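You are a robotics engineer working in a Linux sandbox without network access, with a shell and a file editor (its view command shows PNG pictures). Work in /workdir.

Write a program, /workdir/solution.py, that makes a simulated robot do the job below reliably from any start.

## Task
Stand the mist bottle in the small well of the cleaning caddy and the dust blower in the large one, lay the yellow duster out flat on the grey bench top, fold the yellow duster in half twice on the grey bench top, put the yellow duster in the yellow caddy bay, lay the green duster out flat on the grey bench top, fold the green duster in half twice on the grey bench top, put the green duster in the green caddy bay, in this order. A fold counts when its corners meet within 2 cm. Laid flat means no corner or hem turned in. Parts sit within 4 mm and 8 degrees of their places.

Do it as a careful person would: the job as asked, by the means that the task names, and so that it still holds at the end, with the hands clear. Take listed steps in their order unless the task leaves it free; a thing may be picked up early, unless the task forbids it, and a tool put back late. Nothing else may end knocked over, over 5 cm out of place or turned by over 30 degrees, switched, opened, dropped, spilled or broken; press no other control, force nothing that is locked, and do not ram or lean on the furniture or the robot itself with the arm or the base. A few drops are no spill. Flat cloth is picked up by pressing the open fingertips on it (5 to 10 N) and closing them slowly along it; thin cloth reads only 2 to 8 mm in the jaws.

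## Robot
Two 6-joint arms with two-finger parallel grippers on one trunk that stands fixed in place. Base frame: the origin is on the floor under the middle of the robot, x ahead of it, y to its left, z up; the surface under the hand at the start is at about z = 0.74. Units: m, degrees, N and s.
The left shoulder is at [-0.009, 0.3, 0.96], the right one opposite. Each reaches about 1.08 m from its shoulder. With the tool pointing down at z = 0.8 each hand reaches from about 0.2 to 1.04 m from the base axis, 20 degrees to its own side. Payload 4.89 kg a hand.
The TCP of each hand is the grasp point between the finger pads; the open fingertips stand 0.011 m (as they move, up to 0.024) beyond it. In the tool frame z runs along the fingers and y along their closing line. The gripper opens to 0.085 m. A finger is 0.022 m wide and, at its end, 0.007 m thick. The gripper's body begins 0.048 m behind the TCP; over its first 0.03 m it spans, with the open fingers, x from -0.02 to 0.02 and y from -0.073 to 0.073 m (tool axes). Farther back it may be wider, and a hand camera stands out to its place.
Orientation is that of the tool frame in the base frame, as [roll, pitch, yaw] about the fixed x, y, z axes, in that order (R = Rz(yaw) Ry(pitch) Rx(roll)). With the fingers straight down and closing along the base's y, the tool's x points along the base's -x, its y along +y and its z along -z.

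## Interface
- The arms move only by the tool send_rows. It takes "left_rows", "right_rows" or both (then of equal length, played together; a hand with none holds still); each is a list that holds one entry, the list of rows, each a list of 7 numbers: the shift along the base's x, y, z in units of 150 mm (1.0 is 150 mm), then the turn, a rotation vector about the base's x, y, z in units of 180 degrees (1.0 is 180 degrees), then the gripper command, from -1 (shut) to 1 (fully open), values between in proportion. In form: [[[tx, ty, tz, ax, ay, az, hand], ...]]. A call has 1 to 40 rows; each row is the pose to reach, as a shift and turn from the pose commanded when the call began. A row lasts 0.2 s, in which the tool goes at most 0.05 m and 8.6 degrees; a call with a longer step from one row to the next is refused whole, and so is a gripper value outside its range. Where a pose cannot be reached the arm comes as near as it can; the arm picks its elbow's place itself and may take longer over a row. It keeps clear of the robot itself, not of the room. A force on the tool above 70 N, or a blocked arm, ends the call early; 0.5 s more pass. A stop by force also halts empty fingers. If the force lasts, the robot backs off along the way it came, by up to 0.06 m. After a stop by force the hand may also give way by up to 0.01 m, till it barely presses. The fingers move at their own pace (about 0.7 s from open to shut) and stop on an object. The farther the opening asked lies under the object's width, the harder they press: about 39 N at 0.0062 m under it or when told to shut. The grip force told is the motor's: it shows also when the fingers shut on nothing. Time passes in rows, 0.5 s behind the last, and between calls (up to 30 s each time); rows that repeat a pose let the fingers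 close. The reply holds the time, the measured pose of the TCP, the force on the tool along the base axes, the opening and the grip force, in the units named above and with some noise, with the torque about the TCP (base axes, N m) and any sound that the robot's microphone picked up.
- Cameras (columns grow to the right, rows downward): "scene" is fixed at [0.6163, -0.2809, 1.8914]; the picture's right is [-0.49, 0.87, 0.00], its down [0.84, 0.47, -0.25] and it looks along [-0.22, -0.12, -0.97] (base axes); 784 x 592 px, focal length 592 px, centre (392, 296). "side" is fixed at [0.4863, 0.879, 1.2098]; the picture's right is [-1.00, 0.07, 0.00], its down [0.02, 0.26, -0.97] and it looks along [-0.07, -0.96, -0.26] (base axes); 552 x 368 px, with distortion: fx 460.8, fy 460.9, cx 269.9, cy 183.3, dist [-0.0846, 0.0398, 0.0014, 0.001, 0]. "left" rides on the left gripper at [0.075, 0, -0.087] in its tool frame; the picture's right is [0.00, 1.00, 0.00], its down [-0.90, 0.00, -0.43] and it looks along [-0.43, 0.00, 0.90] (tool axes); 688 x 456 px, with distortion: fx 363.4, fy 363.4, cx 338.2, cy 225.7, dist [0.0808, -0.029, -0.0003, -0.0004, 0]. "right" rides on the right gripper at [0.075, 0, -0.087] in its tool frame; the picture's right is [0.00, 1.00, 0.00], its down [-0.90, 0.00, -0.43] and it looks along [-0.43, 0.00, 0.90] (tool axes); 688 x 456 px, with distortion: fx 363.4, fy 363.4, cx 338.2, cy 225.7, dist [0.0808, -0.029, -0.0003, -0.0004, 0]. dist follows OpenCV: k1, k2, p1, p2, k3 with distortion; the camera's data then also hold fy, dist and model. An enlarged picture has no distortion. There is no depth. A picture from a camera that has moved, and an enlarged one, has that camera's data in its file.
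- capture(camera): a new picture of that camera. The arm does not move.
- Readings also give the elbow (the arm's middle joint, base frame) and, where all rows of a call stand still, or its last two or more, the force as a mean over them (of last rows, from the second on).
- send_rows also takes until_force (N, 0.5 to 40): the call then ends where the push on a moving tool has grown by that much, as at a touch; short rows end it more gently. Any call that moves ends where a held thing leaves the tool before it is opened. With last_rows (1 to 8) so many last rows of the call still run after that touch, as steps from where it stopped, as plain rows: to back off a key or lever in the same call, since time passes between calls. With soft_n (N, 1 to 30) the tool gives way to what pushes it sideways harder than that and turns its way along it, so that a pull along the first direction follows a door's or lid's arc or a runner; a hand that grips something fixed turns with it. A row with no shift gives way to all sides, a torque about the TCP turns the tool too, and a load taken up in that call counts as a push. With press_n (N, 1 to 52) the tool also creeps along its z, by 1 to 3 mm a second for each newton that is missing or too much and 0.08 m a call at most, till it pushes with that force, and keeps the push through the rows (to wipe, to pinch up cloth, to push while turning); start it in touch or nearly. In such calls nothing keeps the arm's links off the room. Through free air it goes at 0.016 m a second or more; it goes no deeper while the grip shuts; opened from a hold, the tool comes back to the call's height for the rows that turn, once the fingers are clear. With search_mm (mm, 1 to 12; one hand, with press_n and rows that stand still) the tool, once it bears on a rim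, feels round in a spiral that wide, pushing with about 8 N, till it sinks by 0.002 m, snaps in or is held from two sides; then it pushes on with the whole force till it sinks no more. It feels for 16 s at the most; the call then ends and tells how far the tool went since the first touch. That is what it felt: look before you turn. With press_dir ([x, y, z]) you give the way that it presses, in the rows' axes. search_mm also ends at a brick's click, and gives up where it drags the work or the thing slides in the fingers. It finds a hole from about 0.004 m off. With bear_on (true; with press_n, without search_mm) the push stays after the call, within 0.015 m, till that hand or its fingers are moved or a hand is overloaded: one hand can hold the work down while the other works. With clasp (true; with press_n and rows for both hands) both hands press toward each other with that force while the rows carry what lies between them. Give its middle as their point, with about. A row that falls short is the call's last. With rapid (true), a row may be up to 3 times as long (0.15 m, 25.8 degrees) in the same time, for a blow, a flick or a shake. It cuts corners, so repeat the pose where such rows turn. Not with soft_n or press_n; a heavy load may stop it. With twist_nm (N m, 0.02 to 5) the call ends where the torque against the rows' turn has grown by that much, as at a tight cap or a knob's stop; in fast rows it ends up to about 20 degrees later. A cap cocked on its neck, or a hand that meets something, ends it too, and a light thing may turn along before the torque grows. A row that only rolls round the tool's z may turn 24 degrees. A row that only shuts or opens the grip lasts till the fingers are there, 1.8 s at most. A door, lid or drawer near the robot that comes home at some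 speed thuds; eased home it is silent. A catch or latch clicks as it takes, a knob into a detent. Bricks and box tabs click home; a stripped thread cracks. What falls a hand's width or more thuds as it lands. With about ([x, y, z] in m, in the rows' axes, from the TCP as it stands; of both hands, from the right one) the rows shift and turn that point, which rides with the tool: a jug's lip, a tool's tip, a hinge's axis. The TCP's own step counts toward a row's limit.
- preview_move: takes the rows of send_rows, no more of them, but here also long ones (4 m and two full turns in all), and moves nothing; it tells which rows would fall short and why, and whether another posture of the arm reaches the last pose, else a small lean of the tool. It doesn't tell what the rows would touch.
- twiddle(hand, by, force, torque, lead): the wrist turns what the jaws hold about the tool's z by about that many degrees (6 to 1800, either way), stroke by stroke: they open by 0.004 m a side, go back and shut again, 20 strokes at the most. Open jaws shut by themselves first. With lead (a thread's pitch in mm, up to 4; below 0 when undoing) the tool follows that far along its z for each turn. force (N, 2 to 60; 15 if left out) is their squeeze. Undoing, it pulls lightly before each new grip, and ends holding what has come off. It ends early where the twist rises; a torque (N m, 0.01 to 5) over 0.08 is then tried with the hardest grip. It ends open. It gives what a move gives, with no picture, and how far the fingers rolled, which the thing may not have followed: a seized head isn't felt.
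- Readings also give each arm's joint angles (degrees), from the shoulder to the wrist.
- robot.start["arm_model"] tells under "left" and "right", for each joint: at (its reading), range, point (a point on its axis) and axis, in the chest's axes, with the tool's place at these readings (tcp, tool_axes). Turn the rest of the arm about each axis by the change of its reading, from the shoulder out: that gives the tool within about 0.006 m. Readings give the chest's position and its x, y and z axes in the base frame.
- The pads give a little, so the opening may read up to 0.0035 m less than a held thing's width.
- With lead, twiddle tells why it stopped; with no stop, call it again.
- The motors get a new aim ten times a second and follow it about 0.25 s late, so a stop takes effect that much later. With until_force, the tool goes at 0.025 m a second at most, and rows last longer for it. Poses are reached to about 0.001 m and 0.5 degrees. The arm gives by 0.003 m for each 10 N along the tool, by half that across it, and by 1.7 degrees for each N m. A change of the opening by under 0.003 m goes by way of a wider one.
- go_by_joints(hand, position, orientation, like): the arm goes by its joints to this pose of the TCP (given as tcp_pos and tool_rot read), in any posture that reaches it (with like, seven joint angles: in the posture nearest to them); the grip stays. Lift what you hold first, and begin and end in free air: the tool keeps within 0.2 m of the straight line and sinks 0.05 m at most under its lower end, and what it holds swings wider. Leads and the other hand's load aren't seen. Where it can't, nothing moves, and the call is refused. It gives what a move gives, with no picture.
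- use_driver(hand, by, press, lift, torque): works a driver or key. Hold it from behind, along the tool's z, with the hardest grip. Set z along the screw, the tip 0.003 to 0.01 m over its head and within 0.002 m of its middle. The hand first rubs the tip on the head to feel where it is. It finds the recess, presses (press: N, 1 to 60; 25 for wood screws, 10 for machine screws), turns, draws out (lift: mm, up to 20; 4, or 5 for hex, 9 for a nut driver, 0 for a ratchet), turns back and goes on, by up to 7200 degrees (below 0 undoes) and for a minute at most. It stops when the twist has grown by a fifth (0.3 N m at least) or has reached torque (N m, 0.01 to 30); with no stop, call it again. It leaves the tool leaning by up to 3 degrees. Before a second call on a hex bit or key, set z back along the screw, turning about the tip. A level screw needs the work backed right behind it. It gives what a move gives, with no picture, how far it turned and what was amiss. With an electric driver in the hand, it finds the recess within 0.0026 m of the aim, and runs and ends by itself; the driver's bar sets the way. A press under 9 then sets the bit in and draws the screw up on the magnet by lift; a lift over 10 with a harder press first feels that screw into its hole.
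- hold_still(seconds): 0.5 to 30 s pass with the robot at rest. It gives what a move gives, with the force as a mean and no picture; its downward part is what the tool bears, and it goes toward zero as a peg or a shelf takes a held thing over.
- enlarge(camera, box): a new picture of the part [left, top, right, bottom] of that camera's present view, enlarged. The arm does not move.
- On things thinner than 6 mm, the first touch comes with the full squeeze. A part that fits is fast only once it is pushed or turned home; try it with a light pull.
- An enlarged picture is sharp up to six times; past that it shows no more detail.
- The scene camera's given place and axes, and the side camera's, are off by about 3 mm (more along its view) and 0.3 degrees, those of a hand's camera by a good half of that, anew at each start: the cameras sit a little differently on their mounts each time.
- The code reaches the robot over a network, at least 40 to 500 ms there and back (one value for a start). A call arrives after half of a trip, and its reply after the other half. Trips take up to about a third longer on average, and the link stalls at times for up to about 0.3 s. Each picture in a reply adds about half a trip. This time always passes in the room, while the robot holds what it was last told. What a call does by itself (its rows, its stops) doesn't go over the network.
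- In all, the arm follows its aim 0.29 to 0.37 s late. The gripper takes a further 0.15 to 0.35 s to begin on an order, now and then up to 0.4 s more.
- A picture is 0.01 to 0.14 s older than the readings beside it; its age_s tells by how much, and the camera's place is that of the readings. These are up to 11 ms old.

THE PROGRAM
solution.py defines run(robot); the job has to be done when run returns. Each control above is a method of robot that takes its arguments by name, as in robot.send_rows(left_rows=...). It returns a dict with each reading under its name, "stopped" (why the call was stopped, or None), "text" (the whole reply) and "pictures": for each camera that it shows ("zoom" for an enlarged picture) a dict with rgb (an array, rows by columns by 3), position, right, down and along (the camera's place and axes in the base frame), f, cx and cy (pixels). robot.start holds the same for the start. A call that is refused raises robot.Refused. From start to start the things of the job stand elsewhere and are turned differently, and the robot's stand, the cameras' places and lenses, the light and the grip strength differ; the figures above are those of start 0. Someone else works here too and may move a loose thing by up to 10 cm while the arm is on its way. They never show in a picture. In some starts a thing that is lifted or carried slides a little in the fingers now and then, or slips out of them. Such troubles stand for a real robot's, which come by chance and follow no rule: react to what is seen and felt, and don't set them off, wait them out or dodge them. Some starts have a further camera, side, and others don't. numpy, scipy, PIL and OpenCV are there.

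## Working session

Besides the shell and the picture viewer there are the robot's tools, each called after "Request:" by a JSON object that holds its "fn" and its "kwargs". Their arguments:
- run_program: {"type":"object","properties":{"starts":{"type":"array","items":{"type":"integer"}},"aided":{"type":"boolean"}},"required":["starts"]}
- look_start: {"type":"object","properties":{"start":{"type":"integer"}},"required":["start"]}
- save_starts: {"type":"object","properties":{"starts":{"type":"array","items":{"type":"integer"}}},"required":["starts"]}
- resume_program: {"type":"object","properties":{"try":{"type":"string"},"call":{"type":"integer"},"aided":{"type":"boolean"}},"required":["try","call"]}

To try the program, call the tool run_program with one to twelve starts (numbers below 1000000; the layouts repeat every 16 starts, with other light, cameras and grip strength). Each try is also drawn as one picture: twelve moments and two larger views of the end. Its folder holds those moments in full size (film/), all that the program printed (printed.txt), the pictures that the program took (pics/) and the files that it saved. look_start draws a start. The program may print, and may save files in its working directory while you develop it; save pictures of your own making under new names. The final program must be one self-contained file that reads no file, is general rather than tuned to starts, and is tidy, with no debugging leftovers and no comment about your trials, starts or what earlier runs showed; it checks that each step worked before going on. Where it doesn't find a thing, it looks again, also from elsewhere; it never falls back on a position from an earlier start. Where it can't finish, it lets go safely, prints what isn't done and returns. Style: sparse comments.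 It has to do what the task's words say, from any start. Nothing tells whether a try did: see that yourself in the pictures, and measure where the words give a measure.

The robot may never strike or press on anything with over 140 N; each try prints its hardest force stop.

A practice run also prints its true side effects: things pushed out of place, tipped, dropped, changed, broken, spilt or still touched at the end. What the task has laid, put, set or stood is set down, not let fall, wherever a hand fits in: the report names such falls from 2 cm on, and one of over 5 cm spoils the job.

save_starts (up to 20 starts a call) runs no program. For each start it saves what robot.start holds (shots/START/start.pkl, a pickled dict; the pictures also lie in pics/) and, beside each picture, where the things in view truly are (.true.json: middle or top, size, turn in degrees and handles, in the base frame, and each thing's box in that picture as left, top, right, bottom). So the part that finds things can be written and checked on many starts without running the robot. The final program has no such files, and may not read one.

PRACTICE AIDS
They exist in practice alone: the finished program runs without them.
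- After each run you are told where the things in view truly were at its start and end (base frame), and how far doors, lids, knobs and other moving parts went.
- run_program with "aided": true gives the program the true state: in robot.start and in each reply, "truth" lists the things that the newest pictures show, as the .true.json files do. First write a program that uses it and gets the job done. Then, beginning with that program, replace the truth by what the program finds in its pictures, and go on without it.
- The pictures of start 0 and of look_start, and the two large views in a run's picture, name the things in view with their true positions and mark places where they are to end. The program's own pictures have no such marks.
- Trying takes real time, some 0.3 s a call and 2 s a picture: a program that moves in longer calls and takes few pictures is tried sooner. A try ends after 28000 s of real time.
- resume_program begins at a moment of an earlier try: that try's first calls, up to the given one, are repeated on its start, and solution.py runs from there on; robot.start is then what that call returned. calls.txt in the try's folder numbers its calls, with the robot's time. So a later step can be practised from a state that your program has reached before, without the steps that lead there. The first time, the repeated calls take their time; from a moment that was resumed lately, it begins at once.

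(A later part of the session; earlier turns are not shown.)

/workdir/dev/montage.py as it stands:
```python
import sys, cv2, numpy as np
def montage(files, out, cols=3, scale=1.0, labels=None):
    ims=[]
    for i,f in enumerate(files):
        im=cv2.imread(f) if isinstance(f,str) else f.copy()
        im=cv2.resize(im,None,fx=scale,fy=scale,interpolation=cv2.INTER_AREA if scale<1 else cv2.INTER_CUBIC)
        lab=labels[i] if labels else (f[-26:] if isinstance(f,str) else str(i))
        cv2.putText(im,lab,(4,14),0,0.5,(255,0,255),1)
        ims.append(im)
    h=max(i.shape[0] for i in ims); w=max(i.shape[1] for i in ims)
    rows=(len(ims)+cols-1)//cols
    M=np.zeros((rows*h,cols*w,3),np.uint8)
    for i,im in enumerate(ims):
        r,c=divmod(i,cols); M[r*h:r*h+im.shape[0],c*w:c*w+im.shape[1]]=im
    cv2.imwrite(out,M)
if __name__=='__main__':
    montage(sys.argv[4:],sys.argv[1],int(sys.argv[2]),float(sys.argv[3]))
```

View /tmp/n.png

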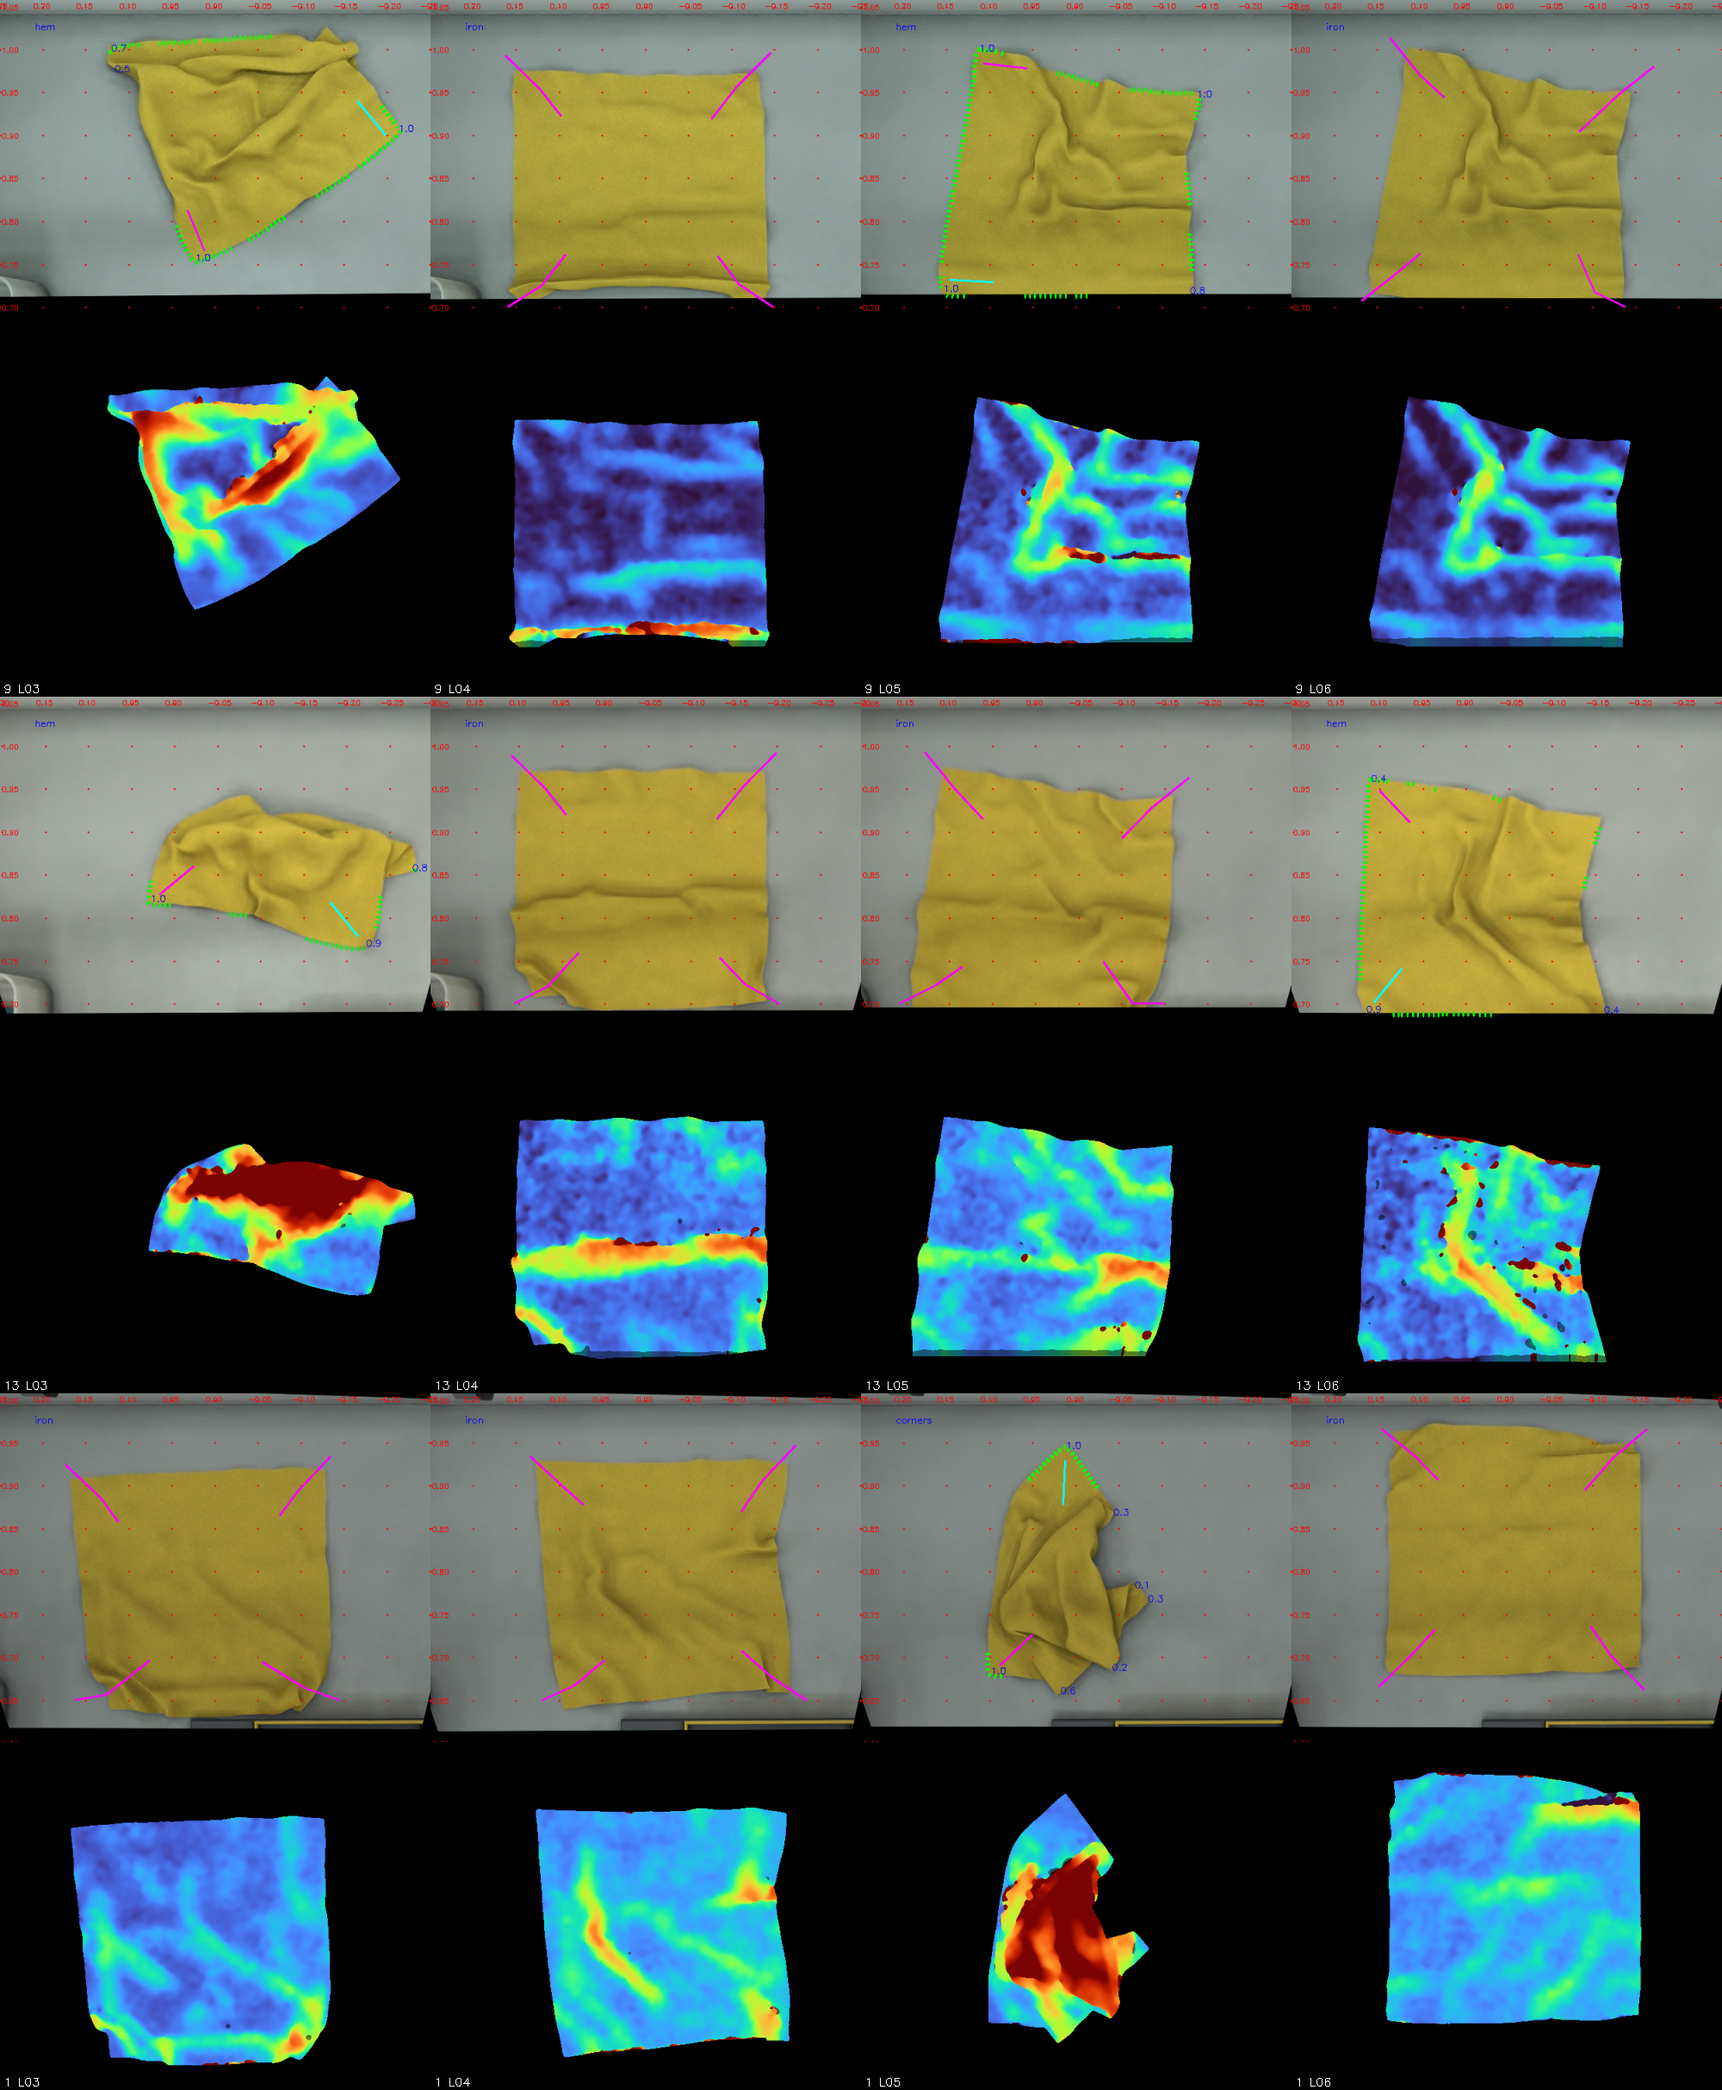

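```bash
cd /workdir; grep -E "stroked|look" runs/013_start1/log.txt | cut -c1-140; grep -B3 -A1 -E "stopped in row" runs/013_start12/log.txt | grep -v "stops so far"| cut -c1-250; grep -h -E "taut" runs/013_start*/log.txt | awk '{printf "%s/%s ",$3,$4}'; echo; grep -h "look" runs/013_start*/log.txt | awk '{printf "%s:%s ",substr($4,1,1),$8}'; python3 dev/montage.py /tmp/m.png 1 0.8 runs/013_start13/film.png
```

```text
[28|188|c12] look L01 right area 0.03263 low 0.003176 (((0.742 -0.079 0.747) (0.845 -0.157 0.741) (0.837 0.121 0.744) (0.746 0.148 0.763)) 0
[60|290|c26] look L02 right area 0.04388 low 0.002908 (((0.633 0.059 0.747) (0.653 -0.078 0.741) (0.895 -0.078 0.741) (0.862 0.125 0.741)) 0
[91|388|c40] look L03 right area 0.07873 low -0.0007062 (((0.641 0.124 0.741) (0.639 -0.097 0.741) (0.919 -0.124 0.741) (0.909 0.17 0.741)) 
[98|414|c44] stroked left [0.6511, 0.1704, 0.7653] [-159.8, 0.0, -179.7] F[2.5, -3.7, 2.1] w=0.0 ff=24.2 [-2.8,1.4,11.4]
[104|446|c47] stroked left [0.9236, 0.1805, 0.7652] [-159.5, -0.3, 179.6] F[-1.5, -2.9, 5.0] w=0.0 ff=24.3 [1.1,1.2,9.5]
[111|466|c51] stroked right [0.9313, -0.1378, 0.765] [159.6, -0.3, -179.7] F[-7.1, 7.1, 3.0] w=0.0 ff=24.0 [4.8,-5.7,10.3]
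[116|482|c54] stroked right [0.6511, -0.1499, 0.7652] [159.6, 0.2, 179.8] F[1.9, 3.4, 4.0] w=0.0 ff=24.3 [0.3,-1.2,10.9]
[122|492|c58] look L04 right area 0.0758 low 0.00141 (((0.641 0.097 0.741) (0.66 -0.164 0.741) (0.925 -0.162 0.741) (0.93 0.13 0.741)) 0.76)
[130|509|c62] stroked left [0.6516, 0.1268, 0.765] [-159.6, 0.4, -179.9] F[4.1, -4.2, 3.8] w=0.0 ff=22.7 [-3.,3.,8.8]
[135|524|c65] stroked left [0.9324, 0.1395, 0.7652] [-159.8, 0.0, 179.8] F[-1.4, -2.4, 4.1] w=0.0 ff=22.7 [-0.3,1.1,10.6]
[142|543|c69] stroked right [0.6513, -0.1953, 0.7638] [160.1, 0.0, 179.9] F[0.9, -0.7, 0.0] w=0.0001 ff=24.2 [0.4,-1.,11.]
[148|563|c72] stroked right [0.9447, -0.1791, 0.765] [159.6, 0.0, -179.8] F[-5.1, 5.4, 2.8] w=0.0001 ff=23.6 [4.5,-5.4,8.9]
[154|579|c76] look L05 right area 0.03219 low 0.0008827 (((0.685 -0.04 0.754) (0.937 0.005 0.741) (0.949 0.015 0.741) (0.681 0.104 0.741)) 0
[183|670|c89] look L06 right area 0.08173 low 0.0008067 (((0.684 0.14 0.741) (0.69 -0.15 0.75) (0.949 -0.143 0.741) (0.964 0.134 0.741)) 0.7
[191|686|c93] stroked left [0.9536, 0.1374, 0.7653] [-158.1, 5.0, -179.6] F[-46.0, -28.1, 7.4] w=0.0 ff=21.9 [4.9,5.4,10.8]
[197|703|c96] stroked left [0.6664, 0.1564, 0.7641] [-159.9, -0.1, 180.0] F[0.6, 0.0, -0.9] w=0.0 ff=22.4 [-0.8,0.4,10.]
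[203|718|c100] stroked right [0.6628, -0.1666, 0.7644] [160.2, 0.3, 179.9] F[0.3, -0.2, -0.6] w=0.0003 ff=22.8 [0.1,0.4,10.5]
[210|735|c103] stroked right [0.9542, -0.1531, 0.7647] [160.0, 4.8, 178.7] F[-1.1, 0.3, 1.8] w=0.0003 ff=23.2 [0.2,-1.3,4.1]
[215|745|c107] look L07 right area 0.07786 low 0.00245 (((0.696 0.148 0.741) (0.718 -0.141 0.748) (0.991 -0.135 0.741) (0.971 0.136 0.741)) 
[112|511|c44] taut 0.2279 1.25 0.0036 0.0025
[116|534|c45] laid left [0.9324, 0.1137, 0.7732] [179.8, 3.8, 142.5] F[-0.1, -0.9, 0.1] w=0.0036 ff=38.9 right [0.9305, -0.1146, 0.7727] [179.8, 4.1, -119.6] F[-0.4, 1.7, 0.5] w=0.0025 ff=39.6
[120|548|c47]    note: stopped in row 7 (right hand): the force on the tool passed its limit at 83 N (the readings are from after the stop); the commanded pose is now the measured one
[120|548|c47] unpinched left [0.9442, 0.1278, 0.7653] [179.8, 4.0, 142.5] F[0.2, 1.0, 0.8] w=0.0503 ff=0.1
--
[212|853|c87]    note: right hand out of reach, approached as far as the arm can: row 5 (row 5: joint 3 at its end (1 is at the shoulder); short by 0.004 m and 0.0 degrees)
[212|853|c87]    note: stopped in row 5 (left hand): the force on the tool passed its limit at 100 N (the readings are from after the stop); the commanded pose is now the measured one
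[212|853|c87] unpinched left [0.943, 0.1213, 0.7886] [173.7, 5.9, 97.9] F[-6.1, -1.1, 5.8] w=0.0265 ff=3.3
[212|853|c87] unpinched right [0.9413, -0.1146, 0.814] [174.3, -8.3, 90.1] F[-40.9, -4.4, -30.4] w=0.0311 ff=0.0
[213|857|c88]    note: stopped in row 1 (right hand): the force on the tool passed its limit at 70 N (the readings are from after the stop); the commanded pose is now the measured one
0.09066/1.55 0.2335/1.2 0.1695/1.3 0.0782/1.7 0.07151/-0.4 0.1628/-0.25 0.2435/2.05 0.03059/-2.5 0.1677/2.2 0.2279/1.25 0.1444/1.7 0.2313/2.35 0.2598/1.9 0.2019/2.25 0.1817/2.4 0.05612/-1.55 0.1447/1.9 0.1744/2.35 0.1751/2.25 0.1294/-0.5 0.0934/2.1 0.09131/3.1 0.1787/0.6 0.1044/2.75 0.1418/2.65 0.213/2.1 0.1014/2.45 0.06267/0.45 0.1122/2.4 0.07599/0.95 0.0899/0.85 0.1198/0 0.1123/1.3 0.1748/0.25 0.1226/1.5 0.2365/2.05 0.06894/2.8 0.2494/1.9 0.2489/2.4 
r:0.003512 r:0.005034 r:0.002934 r:0.001183 r:0.003724 r:0.001387 r:0.003108 r:0.003176 r:0.002908 r:-0.0007062 r:0.00141 r:0.0008827 r:0.0008067 r:0.00245 r:0.002516 r:-0.001057 r:8.018e-05 r:-0.0001512 r:-0.0007516 r:-0.00038 r:0.003849 r:0.01174 r:0.0005 r:0.001354 r:-0.001549 r:-0.000293 r:-0.001778 r:0.0001874 r:0.003889 r:0.001669 r:0.002283 r:0.002897 r:0.001601 r:0.002641 r:0.003048 r:0.001257 r:0.0008613 r:0.0001444 r:0.001754 r:0.0009241 r:0.0008537 r:-0.0006444 r:0.00297 r:0.002003 r:0.002431 r:0.00378 r:0.00326 r:0.002758 r:0.003687 r:0.003889 r:0.002553 r:0.0001996 r:0.002183 r:0.0008921 r:0.001701 r:0.004438 r:0.005572 r:0.00116 r:-0.0005387 r:0.001841 r:-0.0001994 r:-0.0003222 r:0.0002534 r:0.0005726 r:-0.0003902 r:-0.001864 r:-0.003529 r:-0.002678 r:-0.003854 r:-0.002673 
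```

View /tmp/m.png

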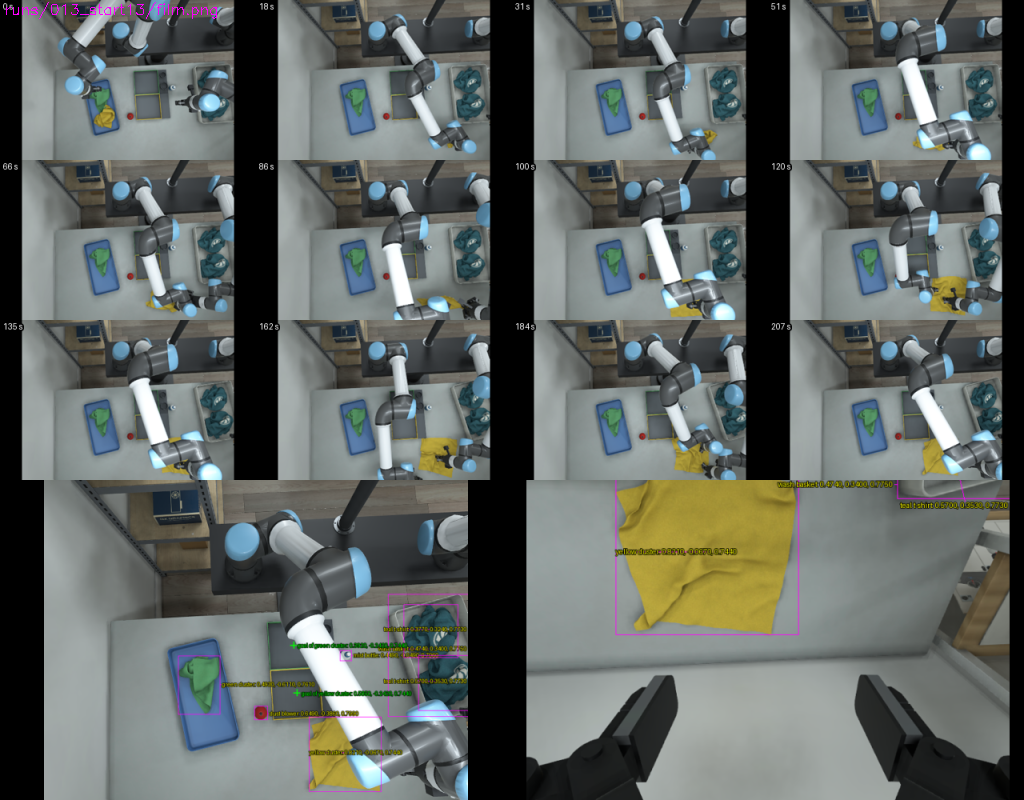

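```bash
cd /workdir; ls; ls dev runs; wc -l dev/*.py; cat dev/lib.py
```

```text
dev
pics
runs
shots
solution.py
start0
dev:
__pycache__
base.py
cloth.py
counter
dbg.py
fake.py
lib.py
montage.py
ol_t.py
plan_t.py
seq.py
show.py
stereo_t.py
top.py

runs:
002_start0
003_start0
004_start0
004_start10
004_start14
004_start6
005_start1
005_start14
005_start17
005_start23
005_start4
005_start6
005_start7
005_start9
006_start17
007_start17
008_start17
009_start17
010_start17
011_start17
013_start0
013_start1
013_start12
013_start13
013_start14
013_start16
013_start2
013_start4
013_start6
013_start9
  281 dev/base.py
  370 dev/cloth.py
   60 dev/dbg.py
   55 dev/fake.py
  376 dev/lib.py
   17 dev/montage.py
   13 dev/ol_t.py
   12 dev/plan_t.py
   18 dev/seq.py
   12 dev/show.py
    6 dev/stereo_t.py
   14 dev/top.py
 1234 total
import numpy as np
import cv2
from scipy import ndimage
from scipy.spatial.transform import Rotation as Rot

TOP = 0.74
FELT = TOP + 0.0025
SIDE = {'left': 1.0, 'right': -1.0}
OTHER = {'left': 'right', 'right': 'left'}
UP = np.array([0.0, 0.0, 1.0])
XY = np.array([1.0, 1.0, 0.0])
SHUT = -1.0
SHOULDER = np.array([0.06, -0.42, 0.96])


def vec(*a):
    return np.array(a, float)


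def at(p, z):
    return vec(p[0], p[1], z)


def norm(v):
    return float(np.linalg.norm(v))


def unit(v):
    return np.asarray(v, float) / max(norm(v), 1e-9)


def cross(a, b):
    return vec(a[1] * b[2] - a[2] * b[1], a[2] * b[0] - a[0] * b[2], a[0] * b[1] - a[1] * b[0])


def heading(d):
    return float(np.degrees(np.arctan2(d[1], d[0])))


def way(deg):
    return vec(np.cos(np.radians(deg)), np.sin(np.radians(deg)), 0)


def wrap(deg, period=360.0):
    return (deg + period / 2) % period - period / 2


def turn(axis, deg):
    return cv2.Rodrigues(unit(axis) * np.radians(deg))[0]


def down(yaw=0.0, lean=0.0, toward=None):
    """Tool pointing down, its fingertips leaning toward a heading (by default away from its camera)."""
    R = turn(UP, yaw) @ np.diag([-1.0, 1.0, -1.0])
    return turn(way((yaw if toward is None else toward) - 90), lean) @ R


def jaw(opening):
    return float(np.clip(opening / 0.0425 - 1, -1, 1))


def tip(opening):
    """How far the fingertips stand beyond the TCP."""
    return 0.024 - 0.057 * (1 - np.sqrt(1 - (opening / 0.114 - 0.105) ** 2))


def wrist(hand, p, R):
    """The wrist's three joints from the tool back, the distance from the shoulder, and the last joint's angle."""
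    m = vec(1, -SIDE[hand], 1)
    z, x = R[:, 2] * m, R[:, 0] * m
    c = (p - 0.242 * R[:, 2]) * m - SHOULDER
    pan = np.arctan2(c[1], c[0]) - np.arcsin(min(1, 0.134 / np.hypot(c[0], c[1])))
    across = vec(-np.sin(pan), np.cos(pan), 0)
    w = unit(cross(z, across))
    joints = np.array([c, c - 0.1 * w, c - 0.1 * w - 0.134 * across])
    return (joints + SHOULDER) * m, norm(joints[2]), np.degrees(np.arctan2(cross(-w, x) @ z, -w @ x))


def stretch(hand, p, R):
    return wrist(hand, p, R)[1:]


def body(hand, p, R, opening=0.0):
    """Balls (x, y, z, radius) that stand for a gripper, its wrist and its forearm."""
    w = opening / 2
    local = [(0, s * (w + 0.004), z, 0.012) for s in (-1, 1) for z in (0.005, -0.015)]
    local += [(0, s * (0.022 + 0.6 * w), z, 0.022) for s in (-1, 1) for z in (-0.045, -0.075)]
    local += [(0, 0, z, 0.045) for z in (-0.105, -0.14, -0.18, -0.22, -0.26)] + [(0.08, 0, -0.1, 0.028)]
    local = np.array(local)
    joints, span, _ = wrist(hand, p, R)
    shoulder = SHOULDER * vec(1, -SIDE[hand], 1)
    u = unit(joints[2] - shoulder)
    bend = np.sqrt(max(0.0, 0.409 ** 2 - (span / 2) ** 2))
    chain = [*joints, (joints[2] + shoulder) / 2 + bend * unit(UP - u[2] * u)]
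    links = np.vstack([np.linspace(a, b, n, endpoint=False) for a, b, n in zip(chain, chain[1:], (2, 3, 7))])
    return np.vstack([np.c_[p + local[:, :3] @ R.T, local[:, 3]], np.c_[links, np.full(len(links), 0.052)]])


def gap(a, b):
    return float((np.linalg.norm(a[:, None, :3] - b[None, :, :3], axis=2) - a[:, None, 3] - b[None, :, 3]).min())


class Box:
    """An upright block on the bench."""

    def __init__(self, middle, size, yaw, top):
        self.middle, self.half, self.top = at(middle, 0), vec(*size) / 2, top
        self.axes = np.array([way(yaw), way(yaw + 90)])

    def gap(self, balls):
        out = np.maximum(np.abs((balls[:, :3] - self.middle) @ self.axes.T) - self.half, 0)
        return float((np.hypot(np.linalg.norm(out, axis=1), np.maximum(balls[:, 2] - self.top, 0)) - balls[:, 3]).min())


def outward(hand, p):
    return heading(p[:2] - vec(0.06, 0.42 * SIDE[hand]))


def reaching(hand, p, R, limit=0.8):
    """R, leaned away from the shoulder as far as it takes to reach p."""
    axis = way(outward(hand, p) - 90)
    for lean in range(0, 62, 2):
        S = turn(axis, lean) @ R
        if stretch(hand, p, S)[0] < limit:
            break
    return S


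def level(hand, p, yaw, limit=0.805):
    """A tool orientation that reaches p with both fingertips at one height, or None."""
    for lean in sorted(range(-36, 37, 2), key=abs):
        if stretch(hand, p, down(yaw, lean))[0] < limit:
            return down(yaw, lean)
    return None


def touching(p, R, opening, z=FELT):
    """The TCP's place when the fingertips stand on height z round p."""
    return at(p, z + 0.011 * abs(R[2, 0])) - R[:, 2] * tip(opening)


class Picture:
    def __init__(self, data):
        self.data = data
        self.rgb = data['rgb']
        self.pos = np.array(data['position'], float)
        self.axes = np.array([data['right'], data['down'], data['along']], float)
        self.f = vec(data['f'], data.get('fy', data['f']))
        self.centre = vec(data['cx'], data['cy'])
        self.dist = np.array(data.get('dist', np.zeros(5)), float)

    def project(self, points):
        q = (np.asarray(points) - self.pos) @ self.axes.T
        n = np.clip(q[..., :2] / np.maximum(q[..., 2:], 1e-3), -1.4, 1.4)
        if self.dist.any():
            k1, k2, p1, p2, _ = self.dist
            x, y = n[..., 0], n[..., 1]
            r2 = x * x + y * y
            k = 1 + k1 * r2 + k2 * r2 * r2
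            n = np.stack([x * k + 2 * p1 * x * y + p2 * (r2 + 2 * x * x),
                          y * k + p1 * (r2 + 2 * y * y) + 2 * p2 * x * y], -1)
        return n * self.f + self.centre

    def ray(self, uv):
        uv = np.asarray(uv, float)
        K = np.array([[self.f[0], 0, self.centre[0]], [0, self.f[1], self.centre[1]], [0, 0, 1]])
        n = cv2.undistortPoints(uv.reshape(-1, 1, 2), K, self.dist).reshape(-1, 2)
        return (np.c_[n, np.ones(len(n))] @ self.axes).reshape(uv.shape[:-1] + (3,))

    def onto(self, uv, z):
        d = self.ray(uv)
        return self.pos + d * ((z - self.pos[2]) / d[..., 2])[..., None]

    def sample(self, points):
        uv = self.project(points).astype(np.float32)
        return cv2.remap(self.rgb, uv[..., 0], uv[..., 1], cv2.INTER_LINEAR)


class Grid:
    """A level raster seen from above: rows run toward -x, columns toward -y."""

    def __init__(self, low, high, res):
        self.res, self.high = res, vec(high[0], high[1])
        self.shape = tuple(np.ceil((self.high - np.asarray(low)[:2]) / res).astype(int))

    def points(self, z):
        r, c = np.indices(self.shape, np.float32)
        return np.stack([self.high[0] - r * self.res, self.high[1] - c * self.res, np.full_like(r, z)], -1)

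    def cell(self, p):
        """Column and row."""
        return ((self.high - np.asarray(p)[..., :2]) / self.res)[..., ::-1]

    def place(self, cell):
        return self.high - np.asarray(cell, float)[..., ::-1] * self.res


def blur(image, sigma):
    return cv2.GaussianBlur(image, (0, 0), sigma)


def disc(radius):
    return cv2.getStructuringElement(cv2.MORPH_ELLIPSE, (2 * int(radius) + 1,) * 2)


def largest(mask):
    n, labels, stats, _ = cv2.connectedComponentsWithStats(mask.astype(np.uint8))
    return labels == 1 + np.argmax(stats[1:, 4]) if n > 1 else mask.astype(bool)


HUES = {'yellow': (15, 34, 120), 'green': (46, 82, 70)}


def coloured(rgb, colour):
    low, high, least = HUES[colour]
    h, s, v = cv2.split(cv2.cvtColor(rgb, cv2.COLOR_RGB2HSV))
    return (h >= low) & (h <= high) & (s > least) & (v > 20)


def grain(rgb):
    g = np.log(cv2.cvtColor(rgb, cv2.COLOR_RGB2GRAY).astype(np.float32) + 4)
    g = blur(g, 0.7) - blur(g, 2.5)
    return g / (np.sqrt(blur(g * g, 2.5)) + 0.002)


class Relief:
    """A duster's outline and heights over the bench, from two pictures taken side by side."""

    def __init__(self, a, b, grid, colour, tallest=0.07):
        self.grid = grid
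        plane = grid.points(TOP)
        first, second = a.sample(plane), b.sample(plane)
        seen = cv2.morphologyEx(coloured(first, colour).astype(np.uint8), cv2.MORPH_OPEN, disc(2))
        seen = largest(cv2.morphologyEx(seen, cv2.MORPH_OPEN, disc(0.004 / grid.res)))
        seen = coloured(first, colour) & (cv2.dilate(seen.astype(np.uint8), disc(0.004 / grid.res)) > 0)
        A, B = grain(first), grain(second)
        base, above = a.pos[1] - b.pos[1], a.pos[2] - TOP
        shifts = np.arange(-3, abs(base) * tallest / (above - tallest) / grid.res + 1).astype(int)
        power = blur(A * A, 4), blur(B * B, 4)
        score = []
        for s in shifts * int(np.sign(base)):
            score.append(blur(A * np.roll(B, s, 1), 4) / np.sqrt(power[0] * np.roll(power[1], s, 1) + 1e-6))
        score = np.array(score)
        k = np.clip(score.argmax(0), 1, len(shifts) - 2)
        lo, mid, hi = (np.take_along_axis(score, (k + i)[None], 0)[0] for i in (-1, 0, 1))
        shift = (shifts[k] + np.clip((lo - hi) / np.minimum(2 * (lo + hi - 2 * mid), -1e-6), -1, 1)) * grid.res
        height = cv2.medianBlur((above * shift / (abs(base) + shift)).astype(np.float32), 5)
        sure = seen & (mid > 0.4)
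        if sure.any():
            height = height[tuple(ndimage.distance_transform_edt(~sure, return_distances=False, return_indices=True))]
        self.rgb, self.mask, self.height, self.sure = first, seen, height, sure
        self.points = plane + (a.pos - plane) * (height / above)[..., None]
        self.score, self.eye = mid, a.pos

    def at(self, points):
        """Heights where these points of the bench are seen."""
        cell = self.grid.cell(points)
        return ndimage.map_coordinates(self.height, [cell[..., 1], cell[..., 0]], order=1, mode='nearest')


class Outline:
    """A relief's rim in steps of 2 mm, anticlockwise from above, with its bends and how thick it is."""
    STEP = 0.002

    def __init__(self, relief):
        self.relief = relief
        res = relief.grid.res
        rim = max(cv2.findContours(relief.mask.astype(np.uint8), cv2.RETR_EXTERNAL, cv2.CHAIN_APPROX_NONE)[0], key=len)
        rim = ndimage.gaussian_filter1d(rim[:, 0].astype(float), 1.5, axis=0, mode='wrap')
        s = np.r_[0, np.cumsum(np.linalg.norm(np.roll(rim, -1, 0) - rim, axis=1))] * res
        t = np.arange(0, s[-1], self.STEP)
        self.cells = np.stack([np.interp(t, s, np.r_[rim[:, k], rim[0, k]]) for k in (0, 1)], 1)
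        flat = np.c_[relief.grid.place(self.cells), np.full(len(t), TOP)]
        self.n = len(t)
        along = np.roll(flat, -4, 0) - np.roll(flat, 4, 0)
        self.inward = np.cross(UP, along / np.linalg.norm(along, axis=1, keepdims=True))
        depths = np.arange(0.003, 0.031, 0.002)
        self.profile = relief.at(flat[:, None] + self.inward[:, None] * depths[:, None])
        edge = ndimage.median_filter(self.profile[:, 0], 7, mode='wrap')
        self.xy = (flat + (relief.eye - flat) * (edge / (relief.eye[2] - TOP))[:, None]) * XY
        self.thick = ndimage.median_filter(self.profile[:, :6].max(1), 5, mode='wrap')
        self.bend = self.turning(8)

    def turning(self, k):
        a, b = self.xy - np.roll(self.xy, k, 0), np.roll(self.xy, -k, 0) - self.xy
        return np.degrees(np.arctan2(np.cross(a, b)[:, 2], (a * b).sum(1)))

    def peaks(self, least=45):
        return np.flatnonzero((self.bend > least) & (self.bend == ndimage.maximum_filter1d(self.bend, 15, mode='wrap')))

    def part(self, i, n, sense=1):
        return (i + sense * np.arange(n)) % self.n


class Arms:
    def __init__(self, robot):
        self.robot, self.now = robot, robot.start
        self.grip = {h: SHUT if self.now[h + '_finger_force'] > 5 else jaw(self.width(h)) for h in SIDE}
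        self.mount = {}

    def pos(self, hand):
        return np.array(self.now[hand + '_tcp_pos'])

    def rot(self, hand):
        return Rot.from_euler('xyz', self.now[hand + '_tool_rot'], degrees=True).as_matrix()

    def width(self, hand):
        return self.now[hand + '_grip_width']

    def force(self, hand):
        return np.array(self.now.get(hand + '_mean force', self.now[hand + '_force']))

    def note(self, reply):
        if 'left_tcp_pos' in reply:
            self.now = reply
        return reply

    def play(self, poses, **options):
        """Send one row for each (place, orientation, grip) of each hand; tell why it stopped, if it did."""
        base = {h: (self.pos(h), self.rot(h)) for h in poses}
        for i in range(0, len(next(iter(poses.values()))), 40):
            rows = {}
            for h, all_poses in poses.items():
                part, (p0, R0) = all_poses[i:i + 40], base[h]
                rows[h + '_rows'] = [[[*map(float, (p - p0) / 0.15),
                                       *map(float, Rot.from_matrix(R @ R0.T).as_rotvec() / np.pi), float(g)]
                                      for p, R, g in part]]
                base[h], self.grip[h] = part[-1][:2], part[-1][2]
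            stopped = self.note(self.robot.send_rows(**rows, **options))['stopped']
            if stopped:
                return stopped
        return None

    def move(self, ways, speed=0.23, hold=0, **options):
        """Take each hand through its waypoints (place, orientation, grip); None or no entry keeps a value."""
        now = {h: (self.pos(h), self.rot(h), self.grip[h]) for h in ways}
        poses = {h: [] for h in ways}
        for k in range(max(map(len, ways.values()))):
            goal, spin, n = {}, {}, 1
            for h, points in ways.items():
                asked = (*points[k], None, None, None)[:3] if k < len(points) else (None,) * 3
                goal[h] = tuple(old if new is None else new for new, old in zip(asked, now[h]))
                spin[h] = Rot.from_matrix(goal[h][1] @ now[h][1].T).as_rotvec()
                n = max(n, norm(goal[h][0] - now[h][0]) / (0.2 * speed), np.degrees(norm(spin[h])) / 8)
            for h in ways if any(k < len(points) and points[k] for points in ways.values()) else ():
                (p, R, g), (q, _, e) = now[h], goal[h]
                for f in np.linspace(0, 1, int(np.ceil(n)) + 1)[1:]:
                    poses[h].append((p + f * (q - p), Rot.from_rotvec(f * spin[h]).as_matrix() @ R, g + f * (e - g)))
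            now = goal
        return self.play({h: rows + rows[-1:] * hold for h, rows in poses.items()}, **options)

    def see(self, camera):
        picture = Picture(self.note(self.robot.capture(camera=camera))['pictures'][camera])
        if camera in SIDE:
            self.mount[camera] = picture, self.pos(camera), self.rot(camera)
        return picture

    def expect(self, hand):
        """The hand's camera as it now stands, without taking a picture."""
        if hand not in self.mount:
            self.see(hand)
        old, p, R = self.mount[hand]
        move = self.rot(hand) @ R.T
        view = Picture(old.data)
        view.pos, view.axes = self.pos(hand) + move @ (old.pos - p), old.axes @ move.T
        return view

    def zoom(self, hand, points):
        """An enlarged picture that holds these points."""
        view = self.expect(hand)
        size = vec(*view.rgb.shape[1::-1])
        uv = np.clip(view.project(points), 0, size)
        half = size * np.clip(max(np.ptp(uv, axis=0) / size), 1 / 6, 1) / 2
        middle = np.clip((uv.min(0) + uv.max(0)) / 2, half, size - half)
        box = [int(round(x)) for x in (*(middle - half), *(middle + half))]
        return Picture(self.note(self.robot.enlarge(camera=hand, box=box))['pictures']['zoom'])
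```

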